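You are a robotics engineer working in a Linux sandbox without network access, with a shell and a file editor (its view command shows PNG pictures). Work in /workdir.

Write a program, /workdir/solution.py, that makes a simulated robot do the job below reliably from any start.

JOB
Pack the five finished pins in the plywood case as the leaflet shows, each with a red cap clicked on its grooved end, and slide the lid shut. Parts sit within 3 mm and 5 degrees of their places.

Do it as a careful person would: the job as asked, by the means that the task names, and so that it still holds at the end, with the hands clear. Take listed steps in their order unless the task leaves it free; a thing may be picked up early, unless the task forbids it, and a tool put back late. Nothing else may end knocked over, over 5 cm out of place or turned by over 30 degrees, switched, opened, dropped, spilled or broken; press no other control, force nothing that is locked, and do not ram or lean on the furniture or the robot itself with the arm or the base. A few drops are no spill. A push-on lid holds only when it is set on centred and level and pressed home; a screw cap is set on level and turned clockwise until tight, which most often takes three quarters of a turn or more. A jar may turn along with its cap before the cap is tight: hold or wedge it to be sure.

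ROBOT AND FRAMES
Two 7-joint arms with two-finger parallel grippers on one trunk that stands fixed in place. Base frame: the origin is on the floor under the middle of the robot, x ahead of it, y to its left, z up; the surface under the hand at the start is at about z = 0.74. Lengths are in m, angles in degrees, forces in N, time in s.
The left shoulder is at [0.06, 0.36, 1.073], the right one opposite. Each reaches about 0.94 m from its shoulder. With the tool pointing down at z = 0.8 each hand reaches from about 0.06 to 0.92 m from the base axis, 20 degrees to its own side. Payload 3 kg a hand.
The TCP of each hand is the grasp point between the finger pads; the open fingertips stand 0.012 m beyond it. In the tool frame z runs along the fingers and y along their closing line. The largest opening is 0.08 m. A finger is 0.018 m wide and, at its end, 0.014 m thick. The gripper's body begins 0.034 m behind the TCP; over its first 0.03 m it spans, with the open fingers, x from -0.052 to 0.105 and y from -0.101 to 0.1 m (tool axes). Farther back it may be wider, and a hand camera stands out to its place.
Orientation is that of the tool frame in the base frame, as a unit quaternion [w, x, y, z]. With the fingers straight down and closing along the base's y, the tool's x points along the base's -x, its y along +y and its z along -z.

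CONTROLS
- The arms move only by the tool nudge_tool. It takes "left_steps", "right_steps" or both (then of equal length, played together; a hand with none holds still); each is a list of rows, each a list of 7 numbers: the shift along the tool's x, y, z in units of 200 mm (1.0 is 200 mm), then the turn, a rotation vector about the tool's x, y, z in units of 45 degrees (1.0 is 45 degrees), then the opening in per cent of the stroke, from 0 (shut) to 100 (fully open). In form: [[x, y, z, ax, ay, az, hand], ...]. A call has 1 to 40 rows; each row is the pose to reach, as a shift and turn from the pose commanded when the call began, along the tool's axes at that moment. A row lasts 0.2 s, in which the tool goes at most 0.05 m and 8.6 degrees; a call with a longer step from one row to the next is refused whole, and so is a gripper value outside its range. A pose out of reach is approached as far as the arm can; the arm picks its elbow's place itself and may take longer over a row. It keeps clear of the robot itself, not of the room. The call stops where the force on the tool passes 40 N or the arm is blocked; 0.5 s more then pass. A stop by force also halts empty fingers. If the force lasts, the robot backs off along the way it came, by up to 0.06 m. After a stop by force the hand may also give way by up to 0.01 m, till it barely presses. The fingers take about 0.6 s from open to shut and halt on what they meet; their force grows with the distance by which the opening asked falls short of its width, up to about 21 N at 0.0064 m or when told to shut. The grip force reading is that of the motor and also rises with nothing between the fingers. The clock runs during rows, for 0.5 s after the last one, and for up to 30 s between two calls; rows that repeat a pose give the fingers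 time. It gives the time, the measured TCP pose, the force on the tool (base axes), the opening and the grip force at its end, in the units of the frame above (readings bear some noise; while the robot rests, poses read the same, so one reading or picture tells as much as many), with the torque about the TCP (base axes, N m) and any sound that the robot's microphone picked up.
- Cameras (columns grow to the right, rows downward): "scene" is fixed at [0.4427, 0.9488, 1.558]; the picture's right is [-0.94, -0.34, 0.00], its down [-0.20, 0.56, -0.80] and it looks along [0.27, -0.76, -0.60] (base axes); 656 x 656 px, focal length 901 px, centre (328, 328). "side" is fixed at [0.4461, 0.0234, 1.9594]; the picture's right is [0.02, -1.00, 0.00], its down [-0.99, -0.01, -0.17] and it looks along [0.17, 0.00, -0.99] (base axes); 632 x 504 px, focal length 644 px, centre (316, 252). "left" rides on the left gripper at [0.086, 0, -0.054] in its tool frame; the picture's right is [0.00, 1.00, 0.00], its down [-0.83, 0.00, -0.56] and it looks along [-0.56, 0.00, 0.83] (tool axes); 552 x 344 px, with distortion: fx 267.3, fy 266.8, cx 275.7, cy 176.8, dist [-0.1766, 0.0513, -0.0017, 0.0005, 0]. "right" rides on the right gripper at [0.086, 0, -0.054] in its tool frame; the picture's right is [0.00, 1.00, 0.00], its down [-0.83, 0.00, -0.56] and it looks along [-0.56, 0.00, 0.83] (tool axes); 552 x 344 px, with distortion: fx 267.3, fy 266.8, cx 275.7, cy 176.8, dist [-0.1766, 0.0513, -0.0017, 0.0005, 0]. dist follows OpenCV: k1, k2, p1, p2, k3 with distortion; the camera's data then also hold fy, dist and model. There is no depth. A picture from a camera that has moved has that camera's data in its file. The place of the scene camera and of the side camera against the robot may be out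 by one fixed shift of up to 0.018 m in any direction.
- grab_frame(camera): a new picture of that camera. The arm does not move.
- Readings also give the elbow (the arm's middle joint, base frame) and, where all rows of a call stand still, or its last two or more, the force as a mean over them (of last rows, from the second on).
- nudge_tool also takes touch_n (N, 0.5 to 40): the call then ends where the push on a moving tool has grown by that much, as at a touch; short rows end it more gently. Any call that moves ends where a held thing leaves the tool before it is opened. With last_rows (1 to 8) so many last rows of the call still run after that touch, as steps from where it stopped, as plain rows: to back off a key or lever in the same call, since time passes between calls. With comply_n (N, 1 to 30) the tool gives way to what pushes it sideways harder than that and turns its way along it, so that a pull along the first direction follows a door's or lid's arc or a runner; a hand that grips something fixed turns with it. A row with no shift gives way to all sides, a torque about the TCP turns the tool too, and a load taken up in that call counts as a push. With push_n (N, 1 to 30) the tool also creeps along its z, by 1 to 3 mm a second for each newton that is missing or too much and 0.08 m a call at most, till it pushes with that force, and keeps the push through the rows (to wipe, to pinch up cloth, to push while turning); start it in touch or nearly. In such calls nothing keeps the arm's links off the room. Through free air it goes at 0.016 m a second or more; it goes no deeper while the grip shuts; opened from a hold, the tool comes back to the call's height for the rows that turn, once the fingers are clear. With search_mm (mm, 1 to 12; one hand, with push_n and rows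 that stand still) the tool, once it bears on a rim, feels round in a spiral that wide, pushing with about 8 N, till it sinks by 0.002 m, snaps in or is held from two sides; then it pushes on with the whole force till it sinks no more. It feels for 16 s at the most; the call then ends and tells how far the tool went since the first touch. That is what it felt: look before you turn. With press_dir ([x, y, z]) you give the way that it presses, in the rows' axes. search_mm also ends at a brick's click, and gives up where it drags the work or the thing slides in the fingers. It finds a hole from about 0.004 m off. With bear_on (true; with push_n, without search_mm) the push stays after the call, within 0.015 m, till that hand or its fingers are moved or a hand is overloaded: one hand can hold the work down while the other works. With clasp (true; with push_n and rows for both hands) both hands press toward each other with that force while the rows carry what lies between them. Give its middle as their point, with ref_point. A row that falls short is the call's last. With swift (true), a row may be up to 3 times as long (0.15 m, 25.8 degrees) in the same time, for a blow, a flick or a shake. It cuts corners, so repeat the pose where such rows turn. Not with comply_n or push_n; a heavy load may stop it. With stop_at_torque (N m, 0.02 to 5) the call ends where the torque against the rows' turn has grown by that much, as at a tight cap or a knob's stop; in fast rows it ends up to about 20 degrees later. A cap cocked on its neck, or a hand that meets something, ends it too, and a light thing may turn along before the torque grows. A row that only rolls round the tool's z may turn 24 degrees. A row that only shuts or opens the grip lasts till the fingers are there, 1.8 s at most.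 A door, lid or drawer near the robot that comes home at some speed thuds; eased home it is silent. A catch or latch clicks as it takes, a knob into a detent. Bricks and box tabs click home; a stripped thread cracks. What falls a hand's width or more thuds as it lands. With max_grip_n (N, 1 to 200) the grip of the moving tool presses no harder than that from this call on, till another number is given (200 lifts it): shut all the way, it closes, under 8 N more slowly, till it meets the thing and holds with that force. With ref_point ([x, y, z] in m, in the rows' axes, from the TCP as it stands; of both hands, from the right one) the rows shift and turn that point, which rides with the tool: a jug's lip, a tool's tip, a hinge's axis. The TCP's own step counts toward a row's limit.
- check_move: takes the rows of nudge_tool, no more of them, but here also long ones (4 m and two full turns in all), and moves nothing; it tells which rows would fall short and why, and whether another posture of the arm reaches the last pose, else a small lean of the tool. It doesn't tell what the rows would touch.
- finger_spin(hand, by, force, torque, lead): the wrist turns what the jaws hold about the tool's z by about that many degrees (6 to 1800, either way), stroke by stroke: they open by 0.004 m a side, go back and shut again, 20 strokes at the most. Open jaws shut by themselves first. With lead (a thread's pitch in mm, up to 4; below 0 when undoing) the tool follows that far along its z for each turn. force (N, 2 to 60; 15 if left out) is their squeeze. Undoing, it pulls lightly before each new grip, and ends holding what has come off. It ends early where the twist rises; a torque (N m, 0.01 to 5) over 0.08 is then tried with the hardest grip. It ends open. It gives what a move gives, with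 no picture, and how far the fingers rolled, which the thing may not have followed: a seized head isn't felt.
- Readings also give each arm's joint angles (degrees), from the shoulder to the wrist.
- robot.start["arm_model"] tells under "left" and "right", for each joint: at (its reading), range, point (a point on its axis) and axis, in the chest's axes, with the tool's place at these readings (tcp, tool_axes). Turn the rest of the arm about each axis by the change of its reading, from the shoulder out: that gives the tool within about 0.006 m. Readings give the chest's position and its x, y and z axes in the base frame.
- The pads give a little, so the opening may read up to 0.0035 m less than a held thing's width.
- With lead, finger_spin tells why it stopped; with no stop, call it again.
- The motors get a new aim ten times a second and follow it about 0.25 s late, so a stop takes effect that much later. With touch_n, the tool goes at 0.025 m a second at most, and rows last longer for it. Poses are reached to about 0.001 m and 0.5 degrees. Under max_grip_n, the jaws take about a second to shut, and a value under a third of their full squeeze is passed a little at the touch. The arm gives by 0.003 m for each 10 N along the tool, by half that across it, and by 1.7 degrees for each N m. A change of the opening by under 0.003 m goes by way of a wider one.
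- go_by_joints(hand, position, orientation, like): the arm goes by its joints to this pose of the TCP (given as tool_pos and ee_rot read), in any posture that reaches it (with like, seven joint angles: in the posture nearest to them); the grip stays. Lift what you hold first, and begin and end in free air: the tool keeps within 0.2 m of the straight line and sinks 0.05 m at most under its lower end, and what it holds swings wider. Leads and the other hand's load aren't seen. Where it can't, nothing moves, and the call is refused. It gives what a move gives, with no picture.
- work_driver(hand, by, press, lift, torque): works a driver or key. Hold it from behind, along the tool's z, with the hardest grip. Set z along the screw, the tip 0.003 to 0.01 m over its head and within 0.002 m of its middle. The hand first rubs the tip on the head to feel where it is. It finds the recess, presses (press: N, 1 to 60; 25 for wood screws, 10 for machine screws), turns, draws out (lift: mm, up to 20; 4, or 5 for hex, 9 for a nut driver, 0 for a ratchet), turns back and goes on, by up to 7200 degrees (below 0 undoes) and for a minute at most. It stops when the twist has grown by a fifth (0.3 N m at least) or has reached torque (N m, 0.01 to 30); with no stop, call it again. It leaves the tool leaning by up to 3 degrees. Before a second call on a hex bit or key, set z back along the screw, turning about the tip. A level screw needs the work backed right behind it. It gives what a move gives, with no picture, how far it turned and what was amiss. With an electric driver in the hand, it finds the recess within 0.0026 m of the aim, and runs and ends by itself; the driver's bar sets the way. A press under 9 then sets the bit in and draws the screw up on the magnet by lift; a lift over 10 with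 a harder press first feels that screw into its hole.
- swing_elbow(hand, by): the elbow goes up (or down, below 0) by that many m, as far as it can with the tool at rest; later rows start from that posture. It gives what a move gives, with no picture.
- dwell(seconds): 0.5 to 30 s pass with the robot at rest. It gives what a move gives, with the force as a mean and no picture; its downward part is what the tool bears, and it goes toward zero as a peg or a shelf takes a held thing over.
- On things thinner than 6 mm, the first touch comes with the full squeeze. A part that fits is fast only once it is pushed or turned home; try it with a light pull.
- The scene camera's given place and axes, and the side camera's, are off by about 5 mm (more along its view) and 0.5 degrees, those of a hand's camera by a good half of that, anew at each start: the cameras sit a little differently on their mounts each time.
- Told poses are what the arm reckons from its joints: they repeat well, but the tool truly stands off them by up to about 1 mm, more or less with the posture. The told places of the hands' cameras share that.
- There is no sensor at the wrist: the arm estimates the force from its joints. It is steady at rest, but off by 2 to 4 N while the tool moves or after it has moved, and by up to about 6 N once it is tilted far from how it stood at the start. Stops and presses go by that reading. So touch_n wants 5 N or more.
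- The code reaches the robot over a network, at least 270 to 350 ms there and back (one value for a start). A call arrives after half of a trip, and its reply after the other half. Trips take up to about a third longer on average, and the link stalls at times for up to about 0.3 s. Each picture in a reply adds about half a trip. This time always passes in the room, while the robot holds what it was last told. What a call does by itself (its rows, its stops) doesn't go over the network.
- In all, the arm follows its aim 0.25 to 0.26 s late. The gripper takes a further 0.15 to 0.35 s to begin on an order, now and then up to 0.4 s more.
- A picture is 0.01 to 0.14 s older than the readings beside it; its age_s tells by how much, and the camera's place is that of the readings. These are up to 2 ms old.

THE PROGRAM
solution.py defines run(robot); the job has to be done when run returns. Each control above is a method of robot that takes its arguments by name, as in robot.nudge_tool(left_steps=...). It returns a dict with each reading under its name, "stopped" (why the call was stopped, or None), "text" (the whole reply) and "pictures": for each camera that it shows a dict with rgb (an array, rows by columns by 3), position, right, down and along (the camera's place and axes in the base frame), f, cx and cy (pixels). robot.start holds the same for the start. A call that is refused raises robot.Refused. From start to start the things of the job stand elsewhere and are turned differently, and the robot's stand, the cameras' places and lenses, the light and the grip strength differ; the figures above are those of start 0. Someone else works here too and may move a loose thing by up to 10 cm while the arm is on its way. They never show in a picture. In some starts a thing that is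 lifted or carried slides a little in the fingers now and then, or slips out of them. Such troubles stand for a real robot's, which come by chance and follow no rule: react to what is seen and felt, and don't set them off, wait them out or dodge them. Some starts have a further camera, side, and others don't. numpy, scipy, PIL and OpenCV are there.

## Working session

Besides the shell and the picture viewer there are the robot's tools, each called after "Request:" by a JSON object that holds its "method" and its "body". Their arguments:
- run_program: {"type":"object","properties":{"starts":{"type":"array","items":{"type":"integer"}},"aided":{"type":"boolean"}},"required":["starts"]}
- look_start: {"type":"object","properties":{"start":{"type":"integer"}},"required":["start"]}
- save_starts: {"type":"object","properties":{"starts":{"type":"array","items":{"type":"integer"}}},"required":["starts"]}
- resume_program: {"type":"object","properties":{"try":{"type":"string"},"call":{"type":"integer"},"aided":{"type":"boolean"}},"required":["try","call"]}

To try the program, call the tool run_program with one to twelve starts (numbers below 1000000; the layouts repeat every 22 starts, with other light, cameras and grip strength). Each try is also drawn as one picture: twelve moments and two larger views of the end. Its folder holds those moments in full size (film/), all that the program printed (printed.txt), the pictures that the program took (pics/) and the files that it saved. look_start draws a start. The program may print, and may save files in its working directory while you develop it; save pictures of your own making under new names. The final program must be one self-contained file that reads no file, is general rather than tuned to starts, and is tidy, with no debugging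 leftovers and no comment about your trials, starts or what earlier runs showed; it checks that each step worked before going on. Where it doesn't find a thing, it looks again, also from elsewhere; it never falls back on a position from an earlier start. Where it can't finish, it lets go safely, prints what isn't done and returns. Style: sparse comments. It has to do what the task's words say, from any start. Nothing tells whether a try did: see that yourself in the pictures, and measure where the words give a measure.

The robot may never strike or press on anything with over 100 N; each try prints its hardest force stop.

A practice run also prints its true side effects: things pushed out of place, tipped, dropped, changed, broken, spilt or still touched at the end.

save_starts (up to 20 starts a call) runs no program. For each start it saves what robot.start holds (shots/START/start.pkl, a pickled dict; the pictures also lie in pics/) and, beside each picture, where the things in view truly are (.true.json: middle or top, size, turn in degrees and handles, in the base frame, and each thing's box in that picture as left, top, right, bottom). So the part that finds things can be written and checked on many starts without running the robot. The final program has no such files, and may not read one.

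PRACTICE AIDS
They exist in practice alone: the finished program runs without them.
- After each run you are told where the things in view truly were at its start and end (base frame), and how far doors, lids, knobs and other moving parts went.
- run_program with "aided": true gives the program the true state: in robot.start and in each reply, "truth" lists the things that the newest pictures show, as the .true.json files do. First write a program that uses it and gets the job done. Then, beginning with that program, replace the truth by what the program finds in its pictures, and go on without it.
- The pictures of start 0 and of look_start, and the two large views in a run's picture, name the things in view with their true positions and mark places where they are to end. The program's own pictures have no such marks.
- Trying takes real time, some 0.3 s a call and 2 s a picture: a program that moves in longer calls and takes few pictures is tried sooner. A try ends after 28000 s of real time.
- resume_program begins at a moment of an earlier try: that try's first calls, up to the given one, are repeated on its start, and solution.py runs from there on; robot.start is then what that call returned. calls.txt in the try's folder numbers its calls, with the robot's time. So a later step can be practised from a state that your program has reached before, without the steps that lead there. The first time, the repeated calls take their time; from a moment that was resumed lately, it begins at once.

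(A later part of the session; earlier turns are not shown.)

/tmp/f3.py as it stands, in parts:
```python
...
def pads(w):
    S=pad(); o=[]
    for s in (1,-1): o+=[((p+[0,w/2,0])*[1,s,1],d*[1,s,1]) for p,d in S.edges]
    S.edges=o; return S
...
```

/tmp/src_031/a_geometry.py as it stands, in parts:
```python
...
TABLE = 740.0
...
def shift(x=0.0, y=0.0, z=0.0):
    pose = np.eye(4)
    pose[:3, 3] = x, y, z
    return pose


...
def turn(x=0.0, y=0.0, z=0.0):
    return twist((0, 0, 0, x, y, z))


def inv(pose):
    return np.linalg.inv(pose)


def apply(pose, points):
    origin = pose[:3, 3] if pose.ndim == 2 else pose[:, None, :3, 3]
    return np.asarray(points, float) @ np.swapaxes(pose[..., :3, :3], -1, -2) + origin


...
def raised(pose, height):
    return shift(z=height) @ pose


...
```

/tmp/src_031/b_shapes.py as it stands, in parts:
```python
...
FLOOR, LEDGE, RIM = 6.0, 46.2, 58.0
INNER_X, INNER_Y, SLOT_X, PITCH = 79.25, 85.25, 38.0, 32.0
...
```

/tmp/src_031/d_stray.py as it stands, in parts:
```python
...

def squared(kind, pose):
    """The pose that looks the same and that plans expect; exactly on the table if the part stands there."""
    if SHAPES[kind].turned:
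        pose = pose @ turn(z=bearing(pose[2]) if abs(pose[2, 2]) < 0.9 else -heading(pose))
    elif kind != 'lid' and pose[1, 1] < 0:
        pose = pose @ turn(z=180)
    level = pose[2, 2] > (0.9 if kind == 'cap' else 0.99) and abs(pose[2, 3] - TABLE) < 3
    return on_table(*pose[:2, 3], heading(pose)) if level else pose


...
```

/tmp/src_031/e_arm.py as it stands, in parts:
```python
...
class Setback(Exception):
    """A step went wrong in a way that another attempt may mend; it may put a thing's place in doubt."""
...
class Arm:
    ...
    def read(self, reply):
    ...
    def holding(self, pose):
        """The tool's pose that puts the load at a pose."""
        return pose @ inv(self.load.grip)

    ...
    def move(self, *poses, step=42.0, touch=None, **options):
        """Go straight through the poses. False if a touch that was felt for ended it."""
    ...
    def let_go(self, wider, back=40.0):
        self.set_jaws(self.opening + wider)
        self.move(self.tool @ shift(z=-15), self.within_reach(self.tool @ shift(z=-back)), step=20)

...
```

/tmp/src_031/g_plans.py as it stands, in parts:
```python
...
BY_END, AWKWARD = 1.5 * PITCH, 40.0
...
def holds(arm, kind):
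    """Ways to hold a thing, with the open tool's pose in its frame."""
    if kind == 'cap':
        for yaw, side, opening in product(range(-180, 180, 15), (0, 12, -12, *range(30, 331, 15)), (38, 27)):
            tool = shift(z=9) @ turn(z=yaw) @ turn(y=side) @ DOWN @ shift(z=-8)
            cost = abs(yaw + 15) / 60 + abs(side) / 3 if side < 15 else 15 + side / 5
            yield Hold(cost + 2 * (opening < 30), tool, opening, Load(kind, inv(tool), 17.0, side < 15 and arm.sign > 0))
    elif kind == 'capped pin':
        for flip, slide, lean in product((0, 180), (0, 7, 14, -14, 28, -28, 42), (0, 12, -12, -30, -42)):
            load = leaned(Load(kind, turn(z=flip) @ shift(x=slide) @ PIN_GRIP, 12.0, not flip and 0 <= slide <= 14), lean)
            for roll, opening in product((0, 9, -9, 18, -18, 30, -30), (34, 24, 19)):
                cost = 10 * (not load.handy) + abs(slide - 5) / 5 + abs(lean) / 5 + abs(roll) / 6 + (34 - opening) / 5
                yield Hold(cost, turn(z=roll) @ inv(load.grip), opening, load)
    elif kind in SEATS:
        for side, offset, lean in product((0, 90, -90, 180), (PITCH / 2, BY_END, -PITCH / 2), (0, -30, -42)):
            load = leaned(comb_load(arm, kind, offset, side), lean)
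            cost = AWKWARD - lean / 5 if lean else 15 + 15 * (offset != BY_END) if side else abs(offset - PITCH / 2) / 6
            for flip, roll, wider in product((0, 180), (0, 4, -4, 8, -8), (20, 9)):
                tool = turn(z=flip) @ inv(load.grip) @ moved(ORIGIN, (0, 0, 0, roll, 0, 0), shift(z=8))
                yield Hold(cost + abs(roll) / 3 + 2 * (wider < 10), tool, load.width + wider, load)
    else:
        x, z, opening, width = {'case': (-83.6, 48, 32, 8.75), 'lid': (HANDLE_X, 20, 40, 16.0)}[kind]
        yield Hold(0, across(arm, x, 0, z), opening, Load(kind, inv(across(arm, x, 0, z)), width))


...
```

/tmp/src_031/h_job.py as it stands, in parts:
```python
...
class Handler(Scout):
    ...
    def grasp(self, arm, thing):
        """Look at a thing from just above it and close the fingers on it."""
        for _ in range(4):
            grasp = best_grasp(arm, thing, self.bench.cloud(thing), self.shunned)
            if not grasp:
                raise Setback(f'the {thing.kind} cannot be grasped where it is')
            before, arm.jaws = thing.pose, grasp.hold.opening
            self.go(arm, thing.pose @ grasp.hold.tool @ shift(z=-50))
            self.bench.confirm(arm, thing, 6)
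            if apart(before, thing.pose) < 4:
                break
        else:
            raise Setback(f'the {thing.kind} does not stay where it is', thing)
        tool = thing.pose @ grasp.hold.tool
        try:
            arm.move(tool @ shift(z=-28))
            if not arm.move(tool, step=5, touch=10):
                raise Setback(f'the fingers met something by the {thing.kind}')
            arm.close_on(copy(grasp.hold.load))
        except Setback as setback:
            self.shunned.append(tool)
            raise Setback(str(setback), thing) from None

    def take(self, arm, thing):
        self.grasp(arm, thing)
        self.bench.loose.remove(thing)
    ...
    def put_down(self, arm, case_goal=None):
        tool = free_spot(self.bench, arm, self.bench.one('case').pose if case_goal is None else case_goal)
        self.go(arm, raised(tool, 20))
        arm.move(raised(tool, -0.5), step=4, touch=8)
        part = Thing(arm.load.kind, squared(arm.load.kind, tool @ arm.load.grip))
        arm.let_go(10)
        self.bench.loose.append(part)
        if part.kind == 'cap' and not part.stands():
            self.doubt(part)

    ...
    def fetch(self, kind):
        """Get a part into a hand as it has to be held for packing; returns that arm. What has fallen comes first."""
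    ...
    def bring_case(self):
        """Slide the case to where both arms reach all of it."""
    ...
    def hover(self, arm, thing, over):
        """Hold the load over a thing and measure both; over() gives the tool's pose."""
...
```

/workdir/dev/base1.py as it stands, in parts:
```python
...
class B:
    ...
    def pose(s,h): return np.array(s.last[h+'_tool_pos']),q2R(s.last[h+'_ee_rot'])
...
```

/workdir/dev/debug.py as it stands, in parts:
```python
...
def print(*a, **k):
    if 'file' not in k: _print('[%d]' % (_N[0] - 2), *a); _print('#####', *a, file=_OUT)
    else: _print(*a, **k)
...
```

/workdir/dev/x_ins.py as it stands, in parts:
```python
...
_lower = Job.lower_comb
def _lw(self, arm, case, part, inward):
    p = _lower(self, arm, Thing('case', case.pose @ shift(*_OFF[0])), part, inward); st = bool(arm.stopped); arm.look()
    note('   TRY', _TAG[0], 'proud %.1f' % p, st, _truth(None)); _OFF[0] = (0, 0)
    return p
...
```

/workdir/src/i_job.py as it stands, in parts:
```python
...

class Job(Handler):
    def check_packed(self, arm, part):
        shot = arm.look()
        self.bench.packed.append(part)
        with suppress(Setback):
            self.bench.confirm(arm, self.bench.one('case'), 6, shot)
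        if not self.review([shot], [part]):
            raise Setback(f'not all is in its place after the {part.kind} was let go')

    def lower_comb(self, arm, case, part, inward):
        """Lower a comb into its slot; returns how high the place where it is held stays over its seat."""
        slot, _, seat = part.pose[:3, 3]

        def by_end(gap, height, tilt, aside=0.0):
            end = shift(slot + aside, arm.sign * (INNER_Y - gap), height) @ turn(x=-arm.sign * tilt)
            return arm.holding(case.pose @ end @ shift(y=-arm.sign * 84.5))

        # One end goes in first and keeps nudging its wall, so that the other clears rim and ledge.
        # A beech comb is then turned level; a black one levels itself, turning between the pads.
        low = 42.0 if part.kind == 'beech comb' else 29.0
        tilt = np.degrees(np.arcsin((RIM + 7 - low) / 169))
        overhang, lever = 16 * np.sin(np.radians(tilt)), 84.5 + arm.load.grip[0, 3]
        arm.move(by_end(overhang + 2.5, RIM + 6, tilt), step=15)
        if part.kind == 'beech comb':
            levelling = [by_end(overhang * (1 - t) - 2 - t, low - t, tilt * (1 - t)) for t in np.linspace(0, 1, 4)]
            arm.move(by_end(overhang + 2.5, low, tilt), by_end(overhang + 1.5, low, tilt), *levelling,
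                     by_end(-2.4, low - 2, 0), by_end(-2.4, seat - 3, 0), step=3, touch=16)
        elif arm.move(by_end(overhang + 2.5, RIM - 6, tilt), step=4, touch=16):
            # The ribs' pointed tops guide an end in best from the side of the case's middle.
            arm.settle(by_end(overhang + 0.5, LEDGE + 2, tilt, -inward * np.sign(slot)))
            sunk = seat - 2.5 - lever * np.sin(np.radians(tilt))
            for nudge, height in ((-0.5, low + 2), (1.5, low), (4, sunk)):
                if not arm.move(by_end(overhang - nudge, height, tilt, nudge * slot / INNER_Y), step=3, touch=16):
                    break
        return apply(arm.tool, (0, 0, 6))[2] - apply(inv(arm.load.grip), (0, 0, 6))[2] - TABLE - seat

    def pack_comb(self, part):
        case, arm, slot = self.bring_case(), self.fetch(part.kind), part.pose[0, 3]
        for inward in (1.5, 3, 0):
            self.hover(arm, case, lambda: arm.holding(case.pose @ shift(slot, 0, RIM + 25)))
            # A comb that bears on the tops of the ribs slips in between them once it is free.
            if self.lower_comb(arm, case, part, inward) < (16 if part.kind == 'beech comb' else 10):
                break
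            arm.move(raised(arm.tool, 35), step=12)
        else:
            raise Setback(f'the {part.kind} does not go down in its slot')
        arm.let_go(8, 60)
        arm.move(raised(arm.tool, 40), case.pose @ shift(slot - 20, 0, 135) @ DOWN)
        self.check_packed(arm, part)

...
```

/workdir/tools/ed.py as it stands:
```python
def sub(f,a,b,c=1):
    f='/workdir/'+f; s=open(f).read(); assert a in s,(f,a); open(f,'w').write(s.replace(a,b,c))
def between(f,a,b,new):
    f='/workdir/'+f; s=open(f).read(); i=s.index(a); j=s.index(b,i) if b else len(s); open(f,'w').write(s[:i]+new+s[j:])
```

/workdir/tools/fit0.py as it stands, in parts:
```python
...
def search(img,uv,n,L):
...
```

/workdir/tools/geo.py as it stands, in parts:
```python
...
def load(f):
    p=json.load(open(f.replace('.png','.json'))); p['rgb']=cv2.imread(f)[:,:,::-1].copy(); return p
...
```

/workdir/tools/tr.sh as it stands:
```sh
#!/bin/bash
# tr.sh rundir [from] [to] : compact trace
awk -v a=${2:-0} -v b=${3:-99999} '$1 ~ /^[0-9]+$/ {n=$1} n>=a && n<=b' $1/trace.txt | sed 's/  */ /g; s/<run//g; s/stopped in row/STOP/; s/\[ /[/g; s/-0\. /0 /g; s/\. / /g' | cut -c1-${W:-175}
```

```bash
cd /workdir && ./py - <<'EOF'
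import re,numpy as np
L=open('/workdir/runs/036_start124/trace.txt').read().split('\n')
num=lambda s:np.array([float(x) for x in s.replace('[',' ').replace(']',' ').split()])
last=[]
for i,l in enumerate(L):
    if 'fit confirm<hover' in l:
        c=num(re.search(r'case (\[.*?\])',l).group(1)); last=[]
    m=re.match(r'\s*\d+\s+[\d.]+ l pack_comb\S* (\[.*?\]) yaw (\S+).*F (\[.*?\])',l)
    if m and 'c' in dir():
        p=num(m.group(1)); a=np.radians(c[5]); d=p[:2]-c[:2]
        last.append('(%.1f %.1f %.0f y%.1f)'%(d@[np.cos(a),np.sin(a)],d@[-np.sin(a),np.cos(a)],p[2],float(m.group(2))+90-c[5]))
    if 'TRY' in l: print(*last[-3:],l.strip())
EOF
W=220 tools/tr.sh runs/036_start124 392 406 | grep -v LOOK
```

```text
(-36.5 15.4 91 y-0.0) (-39.4 15.3 82 y-0.0) (-40.4 21.6 47 y-0.2) TRY (8, 0, (0, 0)) proud 1.3 False [(-39.4, 0.7, 37.0, 2, 0)]
(38.6 15.7 91 y0.3) (37.2 16.7 80 y-0.2) (40.5 21.7 51 y0.5) TRY (7, 0, (0, 0)) proud 6.1 True [(38.1, 0.5, 43.0, 6, 0)]
(-37.9 16.0 92 y-0.2) (-40.3 14.6 81 y0.2) (-40.9 20.8 62 y0.2) TRY (8, 0, (-1, 0)) proud 15.9 True [(-42.0, 1.0, 51.0, 1, 0)]
(-37.9 15.8 92 y0.5) (-38.3 15.8 82 y0.0) (-39.6 21.4 62 y0.4) TRY (8, 0, (-1, 0)) proud 15.8 True [(-39.8, 0.2, 51.0, 2, 1)]
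(-36.4 15.4 91 y-0.4) (-37.9 14.1 81 y0.2) (-39.2 21.7 46 y-0.4) TRY (8, 0, (1, -1)) proud 0.9 False [(-37.6, -0.5, 37.0, 2, 0)]
(40.0 16.1 92 y-0.1) (38.7 14.2 83 y-0.2) (41.1 21.8 47 y0.5) TRY (7, 0, (1, 1)) proud 0.8 False [(38.5, 0.3, 36.0, 1, 0)]
(38.3 15.3 93 y-0.1) (37.1 15.7 81 y0.4) (39.0 21.1 48 y-0.0) TRY (7, 0, (0, 0)) proud 2.1 False [(38.3, -0.3, 38.0, 2, 0)]
(-38.0 16.2 92 y0.2) (-38.2 16.0 81 y0.2) (-41.3 20.3 62 y-0.1) TRY (8, 0, (0, 0)) proud 16.6 True [(-42.3, 0.9, 51.0, 1, 0)]
(-37.8 17.5 90 y0.4) (-39.2 17.6 80 y-0.1) (-41.0 21.9 62 y-0.1) TRY (8, 0, (0, 0)) proud 16.8 True [(-41.3, 0.0, 51.0, 1, 1)]
(-37.2 17.0 91 y0.6) (-39.3 16.1 80 y0.5) (-41.0 24.5 47 y0.1) TRY (8, 0, (0, 0)) proud 1.8 False [(-38.2, 0.7, 37.0, 2, 0)]
(39.4 15.0 92 y0.2) (37.9 13.8 81 y0.2) (40.0 19.8 52 y-0.2) TRY (7, 0, (1, -1)) proud 5.9 True [(38.3, 0.3, 43.0, 6, 0)]
(-38.8 14.7 93 y-0.4) (-39.1 14.3 82 y0.1) (-42.0 19.1 63 y-0.1) TRY (8, 0, (-1, 1)) proud 16.4 True [(-42.3, 0.2, 52.0, 0, 0)]
(-37.5 15.0 93 y0.1) (-38.7 14.0 82 y0.1) (-41.0 20.0 62 y-0.1) TRY (8, 0, (-1, 1)) proud 15.8 True [(-41.2, 0.3, 51.0, 0, 0)]
(-37.9 14.9 91 y0.5) (-39.1 13.9 82 y0.4) (-40.2 20.7 56 y-0.1) TRY (8, 0, (-1, 1)) proud 10.0 True [(-39.1, 0.4, 43.0, 6, 1)]
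392 866.7 l travel<go<hover [652.6 7.9 101.9] yaw -114.6 [-7 3.3] w 11.2 F [-0.8 -0.5 1.1] q -3 49 38 93 -27 48 -71 
 fit check_load<hover<pack_comb black comb [645.8 -5.8 81.7 8.6 -1.4 -24.7] d [-1 0.1 -0.1 0.3 8.7 0 ] 0.86 ERR [-1.6 0 0.1] tilt 9/9 yaw 0.3
 REP after [(-38.1, -3.4, 90.0, 9, 0)] case [-1.2 4.2 -0.9]
##### SETBACK the black comb has shifted in the fingers
394 869.3 l lift<draw_back [653 8.2 141.9] yaw -114.6 [-7.1 3.2] w 11.2 F [-1.8 -1.5 -2.3] q -4 45 40 93 -25 52 -72 
395 871.0 l rise<draw_back [653.6 8.5 225.2] yaw -114.6 [-7.1 3.2] w 11.2 F [-1 -1.2 0.1] q -6 39 44 91 -21 60 -73 
396 873.8 l travel<go<put_down [558.3 121.2 46.1] yaw -90.2 [-12.1 0.3] w 11.2 F [-1.5 0.7 1.2] q -14 36 34 128 -22 20 -55 
397 875.8 l put_down<empty_hands [560.4 122.4 26.1] yaw -89.8 [-12.2 -0.2] w 11.2 F [-1 0.1 3.6] q -12 39 31 126 -24 17 -54 
398 877.3 l set_jaws<let_go<put_down [560.3 122.3 26.1] yaw -89.8 [-12.2 -0.2] w 21.3 F [-1.6 -1.1 2.3] q -11 39 31 126 -24 17 -54 
399 879.1 l let_go<put_down<empty_hands [559.9 130.9 64.4] yaw -89.8 [-12.2 -0.2] w 21.3 F [-0.5 -0.3 -2.2] q -17 33 36 129 -20 21 -57 
 SNAP 399 tackle black comb
400 881.6 l travel<go<grasp [552 116 76.6] yaw -90.5 [4.5 -7.3] w 32.2 F [-1.5 -0.8 1 ] q 1 27 24 128 -41 28 -32 
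 fit confirm<grasp<take black comb [558.5 107.1 6.6 4.4 0.6 0.5] d [-1.4 1.4 -0.1 0 0.1 0.7] 0.86 ERR [-2.4 1.4 7.1] tilt 0/4 yaw 0.5
402 884.2 l grasp<take<tackle [555.2 119.3 54.2] yaw -89.7 [4.5 -7.4] w 32.2 F [-1.4 -0.5 0.9] q 2 30 22 126 -44 26 -29 
403 886.2 l grasp<take<tackle [558 121.7 26.9] yaw -89.7 [4.6 -7.4] w 32.2 F [-0.1 0.7 2.3] q 4 34 19 124 -46 24 -27 
404 887.7 l set_jaws<close_on<grasp [557.5 121.7 26.8] yaw -89.7 [4.6 -7.9] w 0.0 F [-0.4 -0.6 0.4] q 5 34 18 125 -47 24 -26 
 REP after [] case [0 0 0.]
##### SETBACK the fingers did not close on the black comb
405 889.2 l set_jaws<let_go<draw_back [557.5 121.8 26.8] yaw -89.7 [4.6 -7.9] w 10.1 F [-1.2 -1.3 0.4] q 5 34 18 125 -47 24 -26 
406 890.8 l let_go<draw_back [553.3 119.7 56.3] yaw -89.7 [4.6 -7.9] w 10.1 F [-0.7 0.1 0.4] q 3 30 21 127 -44 26 -29 
```

```bash
cd /workdir && ./py - <<'EOF'
from ed import *
between('src/i_job.py','    def lower_comb(self','        arm.let_go(8, 60)','''    def lower_comb(self, arm, case, part):
        """Lower a comb into its slot; returns how far the place where it is held stays over its seat."""
        slot, _, seat = part.pose[:3, 3]

        def by_end(nudge, height, tilt=COMB_TILT, aside=0.0):
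            reach = INNER_Y + nudge - 16 * np.sin(np.radians(tilt))
            end = shift(slot + aside, arm.sign * reach, height) @ turn(x=-arm.sign * tilt)
            return arm.holding(case.pose @ end @ shift(y=-arm.sign * 84.5))

        def proud():
            return apply(arm.tool, (0, 0, 6))[2] - apply(inv(arm.load.grip), (0, 0, 6))[2] - TABLE - seat

        # One end goes in first and keeps nudging its wall, so that the other clears rim and ledge.
        # A beech comb is then turned level; a black one levels itself, turning between the pads.
        arm.move(by_end(-2.5, RIM + 6), step=15)
        if part.kind == 'beech comb':
            levelling = [by_end(2 + t, 42 - t, COMB_TILT * (1 - t)) for t in np.linspace(0, 1, 4)]
            way = [by_end(-2.5, 42), by_end(-1.5, 42), *levelling, by_end(2.4, 40, 0), by_end(2.4, seat - 3, 0)]
            arm.move(*way, step=3, touch=16)
            return proud()
        sunk = seat - 2.5 - (84.5 + arm.load.grip[0, 3]) * np.sin(np.radians(COMB_TILT))
        arm.move(by_end(-2.5, RIM - 4), step=4, touch=16)
        way = (-2, 47), (2, 43.5), (4.5, 30), (5.5, sunk)
        arm.move(*[by_end(nudge, height, aside=1) for nudge, height in way], step=3, touch=16)
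        for nudge, aside in ((6, 3.5), (7, -2.5)):
            if 4 < proud() < 19:
                down = by_end(nudge, sunk, aside=aside)
                arm.move(raised(down, arm.tool[2, 3] - down[2, 3] + 2))
                arm.move(down, step=3, touch=16)
        return proud()

    def pack_comb(self, part):
        case, arm, slot = self.bring_case(), self.fetch(part.kind), part.pose[0, 3]
        self.hover(arm, case, lambda: arm.holding(case.pose @ shift(slot, 0, RIM + 25)))
        # A comb that bears on the tops of the ribs slips in between them once it is free.
        if self.lower_comb(arm, case, part) > 16:
            raise Setback(f'the {part.kind} does not go down in its slot')
''')
sub('src/i_job.py','class Job(Handler):','COMB_TILT = 7.8\n\n\nclass Job(Handler):')
sub('src/d_stray.py','def squared(kind, pose):','def squared(kind, pose, drop=3.0):')
sub('src/d_stray.py','abs(pose[2, 3] - TABLE) < 3\n','abs(pose[2, 3] - TABLE) < drop\n')
sub('src/h_job.py','squared(arm.load.kind, tool @ arm.load.grip))','squared(arm.load.kind, tool @ arm.load.grip, 12))')
sub('dev/x_ins.py','def _lw(self, arm, case, part, inward):','def _lw(self, arm, case, part):')
sub('dev/x_ins.py','part, inward); st','part); st')
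EOF
cat > dev/x_cfg.py <<'EOF'

TESTS = [(None, 8, 0, (0, 0)), ((700, -40, -22), 7, 0, (0, 0)), (None, 8, 0, (-1.5, 0)), (None, 7, 0, (-1.5, -1)), (None, 8, 0, (1.5, -1)), (None, 7, 0, (1.5, 1)),
         ((670, -50, 8), 7, 0, (0, 0)), (None, 8, 0, (0, 0)), (None, 7, 0, (4, 0)), (None, 8, 0, (-4, 0)), (None, 8, 0, (4, 0))]
EOF
tools/build.sh dev/x_resume.py dev/x_cfg.py dev/x_ins.py
```

```text
2043 solution.py
```

Request:
{"method": "resume_program", "body": {"try": "031_start124", "call": 297, "aided": true}}

```text
start 124: the program ran to its end; ended at 1278 s after 289 calls; force stops 0; side effects: none; picture: runs/037_start124/film.png
truly, at the start (base frame, m): plywood case middle [0.781, -0.022, 0.769], turned -118.0 degrees; beech comb middle [0.782, -0.263, 0.75], turned -92.0 degrees; black comb middle [0.852, 0.252, 0.748], turned -89.0 degrees; beech comb middle [0.932, -0.261, 0.75], turned -77.0 degrees; black comb middle [0.907, 0.217, 0.748], turned -101.0 degrees; finished steel pin middle [0.7, 0.338, 0.823], turned -84.0 degrees; finished steel pin middle [0.705, 0.294, 0.823], turned -84.0 degrees; finished steel pin middle [0.71, 0.249, 0.823], turned -84.0 degrees; finished steel pin middle [0.715, 0.204, 0.823], turned -84.0 degrees; finished steel pin middle [0.72, 0.159, 0.823], turned -84.0 degrees; sliding plywood lid middle [0.657, -0.318, 0.752], turned -80.0 degrees; red end cap middle [0.678, 0.394, 0.749], turned -79.0 degrees; red end cap middle [0.563, 0.237, 0.749], turned -61.0 degrees; red end cap middle [0.55, 0.168, 0.749], turned -87.0 degrees; red end cap middle [0.627, 0.214, 0.749], turned -124.0 degrees; red end cap middle [0.626, 0.055, 0.749], turned -70.0 degrees
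truly, at the end (base frame, m): plywood case middle [0.663, -0.026, 0.769], turned -84.0 degrees; beech comb middle [0.701, -0.023, 0.756], turned -84.0 degrees; black comb middle [0.699, -0.022, 0.783], turned 95.0 degrees; beech comb middle [0.625, -0.03, 0.756], turned 96.0 degrees; black comb middle [0.591, 0.184, 0.748], turned 90.0 degrees; finished steel pin middle [0.654, 0.037, 0.766], turned -84.0 degrees; finished steel pin middle [0.666, -0.09, 0.766], turned -84.0 degrees; finished steel pin middle [0.657, 0.005, 0.766], turned -84.0 degrees; finished steel pin middle [0.664, -0.058, 0.766], turned -84.0 degrees; finished steel pin middle [0.66, -0.027, 0.766], turned -84.0 degrees; sliding plywood lid middle [0.657, -0.318, 0.752], turned -80.0 degrees; red end cap middle [0.729, -0.02, 0.766], turned 96.0 degrees; red end cap middle [0.735, -0.084, 0.766], turned -85.0 degrees; red end cap middle [0.723, 0.044, 0.766], turned -85.0 degrees; red end cap middle [0.732, -0.052, 0.766], turned -84.0 degrees; red end cap middle [0.726, 0.012, 0.766], turned -84.0 degrees
[529] SETBACK not all is in its place after the black comb was let go
[576] SETBACK the black comb is not plain to see in the fingers
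[582] Not done, as test. Still to go in: 1 x black comb, 1 x lid.
```

```bash
cd /workdir; R=$(ls runs | tail -1); echo $R; awk '/ l lower_comb/{c++} /TRY/{print $0, "calls", c; c=0} /REP|###|PLACE/{print}' runs/$R/trace.txt | sed 's/np.float64//; s/array//g'
```

```text
037_start124
   TRY (8, 0, (0, 0)) proud 1.2 False [(-37.7, -0.1, 37.0, 2, 0)] calls 7
   REP after [(-37.7, -0.1, 35.0, 0, 0)] case [-3.5  7.1  0.6]
   PLACE (700, -40, -22)
   TRY (7, 0, (0, 0)) proud 1.3 False [(38.1, 0.5, 37.0, 2, 0)] calls 3
   REP after [(38.1, 0.5, 35.0, 0, 0)] case [-0.5  3.9  0.7]
   TRY (8, 0, (-1.5, 0)) proud 0.9 False [(-37.2, -0.1, 37.0, 2, 0)] calls 3
   REP after [(-38.1, -0.5, 35.0, 0, 0)] case [-2.   4.  -0.3]
   TRY (7, 0, (-1.5, -1)) proud 1.4 False [(38.1, -0.1, 37.0, 2, 0)] calls 3
   REP after [(38.1, -0.1, 35.0, 0, 0)] case [-2.2  2.4  0.9]
   TRY (8, 0, (1.5, -1)) proud 1.0 False [(-38.1, 0.8, 39.0, 3, 0)] calls 7
   REP after [(-38.1, 0.8, 35.0, 0, 0)] case [-2.1  7.6  0.4]
   TRY (7, 0, (1.5, 1)) proud 1.6 False [(38.6, 0.5, 37.0, 2, 0)] calls 3
   REP after [(38.1, -0.8, 35.0, 0, 0)] case [-0.   4.4  0.5]
   PLACE (670, -50, 8)
   TRY (7, 0, (0, 0)) proud 1.7 False [(38.3, 0.3, 37.0, 2, -1)] calls 3
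   REP after [(38.2, -0.7, 35.0, 0, 0)] case [-1.5  6.5 -0.6]
   TRY (8, 0, (0, 0)) proud 1.7 False [(-38.1, 1.0, 37.0, 2, 0)] calls 3
   REP after [(-38.2, -0.0, 35.0, 0, 0)] case [-0.8  3.7 -0.7]
   TRY (7, 0, (4, 0)) proud 15.7 True [(36.5, 0.9, 51.0, 1, -2)] calls 7
   REP after [(35.4, 0.1, 43.0, 6, -1)] case [0.9 7.5 1.8]
##### SETBACK not all is in its place after the black comb was let go
   TRY (8, 0, (-4, 0)) proud 9.7 True [(-42.2, 0.4, 44.0, 5, 2)] calls 7
   REP after [(-42.2, 0.4, 44.0, 6, 2)] case [-2.5  7.9 -2.3]
   REP after [(-38.6, 6.1, 100.0, 6, 0)] case [0. 0. 0.]
##### SETBACK the black comb is not plain to see in the fingers
##### Not done, as test. Still to go in: 1 x black comb, 1 x lid.
```

```bash
cd /workdir && ./py - <<'EOF'
from ed import *
sub('src/i_job.py','height, aside=1)','height, aside=0.5)')
sub('src/g_plans.py',"cost = AWKWARD - lean / 5 if lean else 15 + 15 * (offset != BY_END) if side else abs(offset - PITCH / 2) / 6",
 "cost = AWKWARD - lean / 5 if lean else 15 + 15 * (offset != BY_END) if side else 5 * (offset < 0) + 16 * (offset == BY_END)")
sub('src/h_job.py','''            raise Setback(str(setback), thing) from None
''','''            raise Setback(str(setback), thing) from None
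        if not arm.load.handy:
            self.shunned.append(tool)
''')
EOF
W=190 tools/tr.sh runs/030_start21 68 94 | grep -v -e LOOK -e look_round; echo ...; W=190 tools/tr.sh runs/030_start21 330 343 | grep -v -e LOOK -e look_round; echo ...;  W=190 tools/tr.sh runs/030_start21 360 373 | grep -v -e LOOK -e look_round
```

```text
 fit offset<sits<claim beech comb [690.9 -67.1 3.5 -0.4 0 4.5] d [0 0 -2.5 -0.4 0 0 ] 0.15 ERR [-167.1 22.9 7.5] tilt 90/0 yaw 6.5
 STRAY beech comb [857.6 -89.8 770 ] found 5s
 fit hunt<account beech comb [868.2 -89.7 6.3 -1.1 -88.4 -1.2] d [0 0 0 0 0 0.] 0.88 ERR [0.3 0.5 0.5] tilt 90/88 yaw -1.1
 SNAP 70 beech comb 0
 SNAP 70 tackle beech comb
##### FORCED DRAG beech comb [858 -89 7 -1 -88 -1.] ('right', array([862., -136., 26., -175., -23., -23.]), array([-75., 130., 0.]))
 71 187.0 r travel<go<drag [861.6 -136.1 50.5] yaw 195.0 [3.8 -14.7] w 0.0 F [-0.1 1.5 0.2] q 0 74 30 51 -37 47 -166 
 72 190.2 r drag<fetch<pack_comb [862.9 -135.5 27.3] yaw 194.8 [3.9 -14.5] w 0.0 F [0.8 2 0.1] q 2 78 29 46 -37 47 -167 STOP 11 (right hand): the force on the tool changed by as much as was 
 73 196.7 r drag<fetch<pack_comb [788.4 -6.4 27.2] yaw 194.8 [3.9 -14.7] w 0.0 F [3.8 1.5 7.6] q 10 70 27 61 -40 41 -150 
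 74 198.6 r drag<fetch<pack_comb [787.2 -6.6 61.6] yaw 194.8 [3.9 -14.6] w 0.0 F [0.5 2.3 -0.2] q 9 66 28 64 -40 43 -150 
 SNAP 74 hunt beech comb
 75 205.1 r travel<park<go [563 -379.4 303.7] yaw 41.7 [1.3 -3 ] w 0.0 F [1.6 1.6 0.1] q -21 -8 18 132 5 53 -47 
 76 207.9 r travel<park<go [500.2 -479.6 310.3] yaw 0.2 [-0.3 0.1] w 0.0 F [1.3 1.7 0.7] q -33 -15 17 138 5 57 -19 
 STRAY beech comb [783.3 40.5 770 ] found 5s
 fit hunt<account<fetch beech comb [794.2 38.1 5.5 -1.4 -88.7 -1.1] d [0 0 0 0 0 0.] 0.87 ERR [0.2 0.4 -0.3] tilt 90/89 yaw 8.8
 fit offset<sits<claim beech comb [680 -63.5 7.4 -1.5 -0.1 8 ] d [0 -0.1 1.4 -1.5 0 0 ] 0.14 ERR [-104 -101.3 11.4] tilt 90/2 yaw 10.0
 STRAY beech comb [784.2 38.4 770 ] found 4s
 fit hunt<account<fetch beech comb [794.3 38.5 6.9 -1.3 -91.6 -1.4] d [0 0 0 0 0 -0.] 0.89 ERR [0.3 0.8 0.6] tilt 90/92 yaw -175.6
 SNAP 88 tackle beech comb
 89 253.1 l travel<go<grasp [785.2 85.6 64.4] yaw -91.5 [0.4 -1.5] w 39.9 F [-0.1 -0.8 -0.3] q 0 68 36 60 -40 61 -55 
 fit confirm<grasp<take beech comb [794.7 38 6.9 -1.2 -91.6 -1.4] d [0 -0.4 -0.5 0 0 0 ] 0.95 ERR [0.8 0.3 0.6] tilt 90/92 yaw -175.5
 91 255.6 l grasp<take<tackle [786 85.8 42.3] yaw -91.9 [-0.1 -1.5] w 39.9 F [-0.8 0.6 0.8] q 1 70 36 59 -40 60 -56 
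 92 257.6 l grasp<take<tackle [786.5 86.7 15.1] yaw -91.8 [0.2 -1.4] w 39.9 F [-1.9 0.1 0.5] q 2 74 34 56 -40 59 -56 
 93 259.1 l set_jaws<close_on<grasp [786.5 86.8 15.3] yaw -91.7 [0.1 -1.5] w 19.2 F [-2 0.3 0.4] q 2 74 34 56 -40 59 -56 
 94 260.9 l lift<take<tackle [785.8 86.5 54.7] yaw -91.7 [0.1 -1.5] w 19.2 F [-0.5 -1.7 -1 ] q 1 69 35 60 -39 61 -56 
...
330 762.9 r travel<go<grasp [595.3 153 72 ] yaw 59.8 [0 -0.] w 32.1 F [0.8 1.5 -1.8] q 53 54 -12 75 13 52 -22 
 fit confirm<grasp<take beech comb [622.2 196.7 0 0 0 -30 ] d [1 2.6 0 0 0 0 ] 0.46 ERR [48.2 84.7 0 ] tilt 0/0 yaw -0.0
 fit find<confirm<grasp beech comb [573.9 113.2 0 0 0 -30 ] d [-1 -5.9 0 0 0 0 ] 0.87 ERR [-0.1 1.2 0 ] tilt 0/0 yaw -0.0
332 770.8 r travel<go<grasp [579.2 134.8 216.1] yaw 214.7 [-3.7 -5.7] w 32.1 F [0.6 2.1 -1.9] q 39 36 8 85 -13 59 -163 
333 773.6 r travel<go<grasp [574.4 131.6 72.3] yaw 239.5 [-4.1 -7 ] w 32.1 F [0.5 2.1 0.1] q 38 47 9 88 -20 45 -182 
 fit confirm<grasp<take beech comb [573.7 112.4 0 0 0 -30 ] d [0.3 -0.8 0 0 0 0 ] 0.85 ERR [-0.3 0.4 0 ] tilt 0/0 yaw -0.0
335 776.4 r grasp<take<tackle [577.2 128.4 49.5] yaw 239.9 [-3.6 -7 ] w 32.1 F [2.3 2.4 -0.3] q 37 50 9 87 -21 42 -182 
336 778.5 r grasp<take<tackle [580.5 126.6 21.9] yaw -120.0 [-4 -7.] w 32.1 F [0.6 2.4 -0.7] q 37 53 8 85 -22 41 -181 
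337 780.2 r set_jaws<close_on<grasp [580.6 126.6 22.1] yaw -120.0 [-4 -7.] w 11.2 F [0.9 1.9 -0.8] q 37 53 8 85 -22 41 -181 
338 781.9 r lift<take<tackle [580.5 126.3 61.9] yaw -120.0 [-4 -7.] w 11.2 F [0.3 2.6 -0.3] q 36 49 9 87 -22 44 -182 
339 785.3 r travel<go<hover [588 79.6 217.2] yaw -74.7 [-3 -5.5] w 11.2 F [0.8 1.9 -1 ] q -12 85 98 89 -92 99 -209 
##### Setback: the right arm did not get there (None).
340 786.4 r lift<draw_back [588.9 78.3 227.6] yaw -75.3 [-3.1 -5.5] w 11.2 F [1.2 2.4 -0.8] q -13 82 96 89 -88 97 -208 
##### Setback: the right arm did not get there (None).
341 792.4 r swing<draw_back [500.2 -480 310 ] yaw 0.0 [0 -0.1] w 11.2 F [-0.2 2.1 -0.5] q -9 -14 -6 138 -2 56 -14 
342 796.7 r travel<go<put_down [799.4 -463.8 41.4] yaw -90.0 [0.1 0.1] w 11.2 F [0.5 2 -0.9] q 0 59 -11 72 12 51 76 
343 798.6 r put_down<empty_hands [800.2 -464.1 21.8] yaw -90.0 [0 0.2] w 11.2 F [0 2 0.9] q 0 61 -11 70 13 50 76 
...
 fit confirm<check_packed<pack_comb case [643.6 -75.6 0 0 0 7.9] d [-0.1 -3.6 0 0 0 0.2] 0.90 ERR [0.6 0.4 0 ] tilt 0/0 yaw -0.1
 fit offset<sits<review beech comb [605.8 -80.3 6.6 0.2 0 7.9] d [-0.1 0.5 0.6 0.2 0 0 ] 0.83 ERR [-0.2 0.6 0.6] tilt 0/0 yaw -0.1
 SNAP 360 capped pin 2
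361 848.0 r travel<park<go [499.3 -479.7 309.9] yaw 0.0 [-0.2 0 ] w 19.0 F [1.1 2.2 -1.9] q -7 -15 -8 138 -3 56 -13 
362 851.4 l travel<go<grasp [554 185.5 66.6] yaw -15.1 [-0.2 0.1] w 38.1 F [1.3 1.5 0.8] q 12 24 7 132 -6 25 9 
 fit confirm<grasp<take cap [557.4 186.1 0 0 0 0 ] d [1.9 0.7 0 0 0 0 ] 1.00 ERR [1.4 1.1 0 ] tilt 0/0
364 853.6 l grasp<take<tackle [558.1 186.7 45.2] yaw -15.1 [-0.2 0.1] w 38.1 F [-0.1 0.3 1.6] q 12 27 6 130 -7 23 9 
365 855.6 l grasp<take<tackle [557.4 185.3 16.6] yaw -14.9 [0.4 0.1] w 38.1 F [-0.1 0.2 1.3] q 14 32 4 129 -8 20 10 
366 857.2 l set_jaws<close_on<grasp [557.3 185.2 16.7] yaw -14.9 [0.4 0.1] w 16.2 F [0.1 0.1 1.3] q 14 32 4 129 -8 20 10 
367 859.1 l lift<take<tackle [556.8 186.1 56.5] yaw -14.9 [0.4 0.1] w 16.2 F [-0.4 0.4 0.1] q 13 26 6 131 -7 24 9 
368 863.5 l travel<go<cap_pin [642.4 -76.4 230.9] yaw -82.1 [-0.1 -0.2] w 16.2 F [0.3 1.8 -1.3] q 22 39 20 79 -14 64 -38 
 fit confirm<cap_pin<pack_pin case [643.6 -75.5 0 0 0 7.8] d [0.1 0 0 0 0 0 ] 0.98 ERR [0.6 0.5 0 ] tilt 0/0 yaw -0.2
371 868.9 l travel<go<cap_pin [703 275.6 112.2] yaw -29.7 [-0.1 0 ] w 16.2 F [0.6 1.4 3.9] q 2 34 6 105 -4 42 -20 STOP 14 (left hand): the force on the tool passed its limit at 40 N (the rea
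##### Setback: the left arm did not get there (STOP 14 (left hand): the force on the tool passed its limit at 40 N (the readings are from after the stop); the commanded pose is now the measu
372 870.8 l lift<draw_back [702.4 275.7 151.7] yaw -29.7 [0.1 0.3] w 16.2 F [2.3 0.1 -1.3] q 2 30 6 105 -4 46 -20 
373 872.6 l rise<draw_back [702 275.7 224.3] yaw -29.7 [0.1 0.3] w 16.2 F [-0.4 0.5 -2.1] q 2 24 6 102 -3 54 -20 
```

```bash
cd /workdir; ls; wc -l src/*
```

```text
__pycache__
dev
pics
py
runs
shots
solution.py
src
start0
tools
view
  133 src/a_geometry.py
  138 src/b_shapes.py
  239 src/c_vision.py
   86 src/d_search.py
  176 src/d_stray.py
  221 src/e_arm.py
  110 src/f_bench.py
  262 src/g_plans.py
  348 src/h_job.py
  196 src/i_job.py
 1909 total
```

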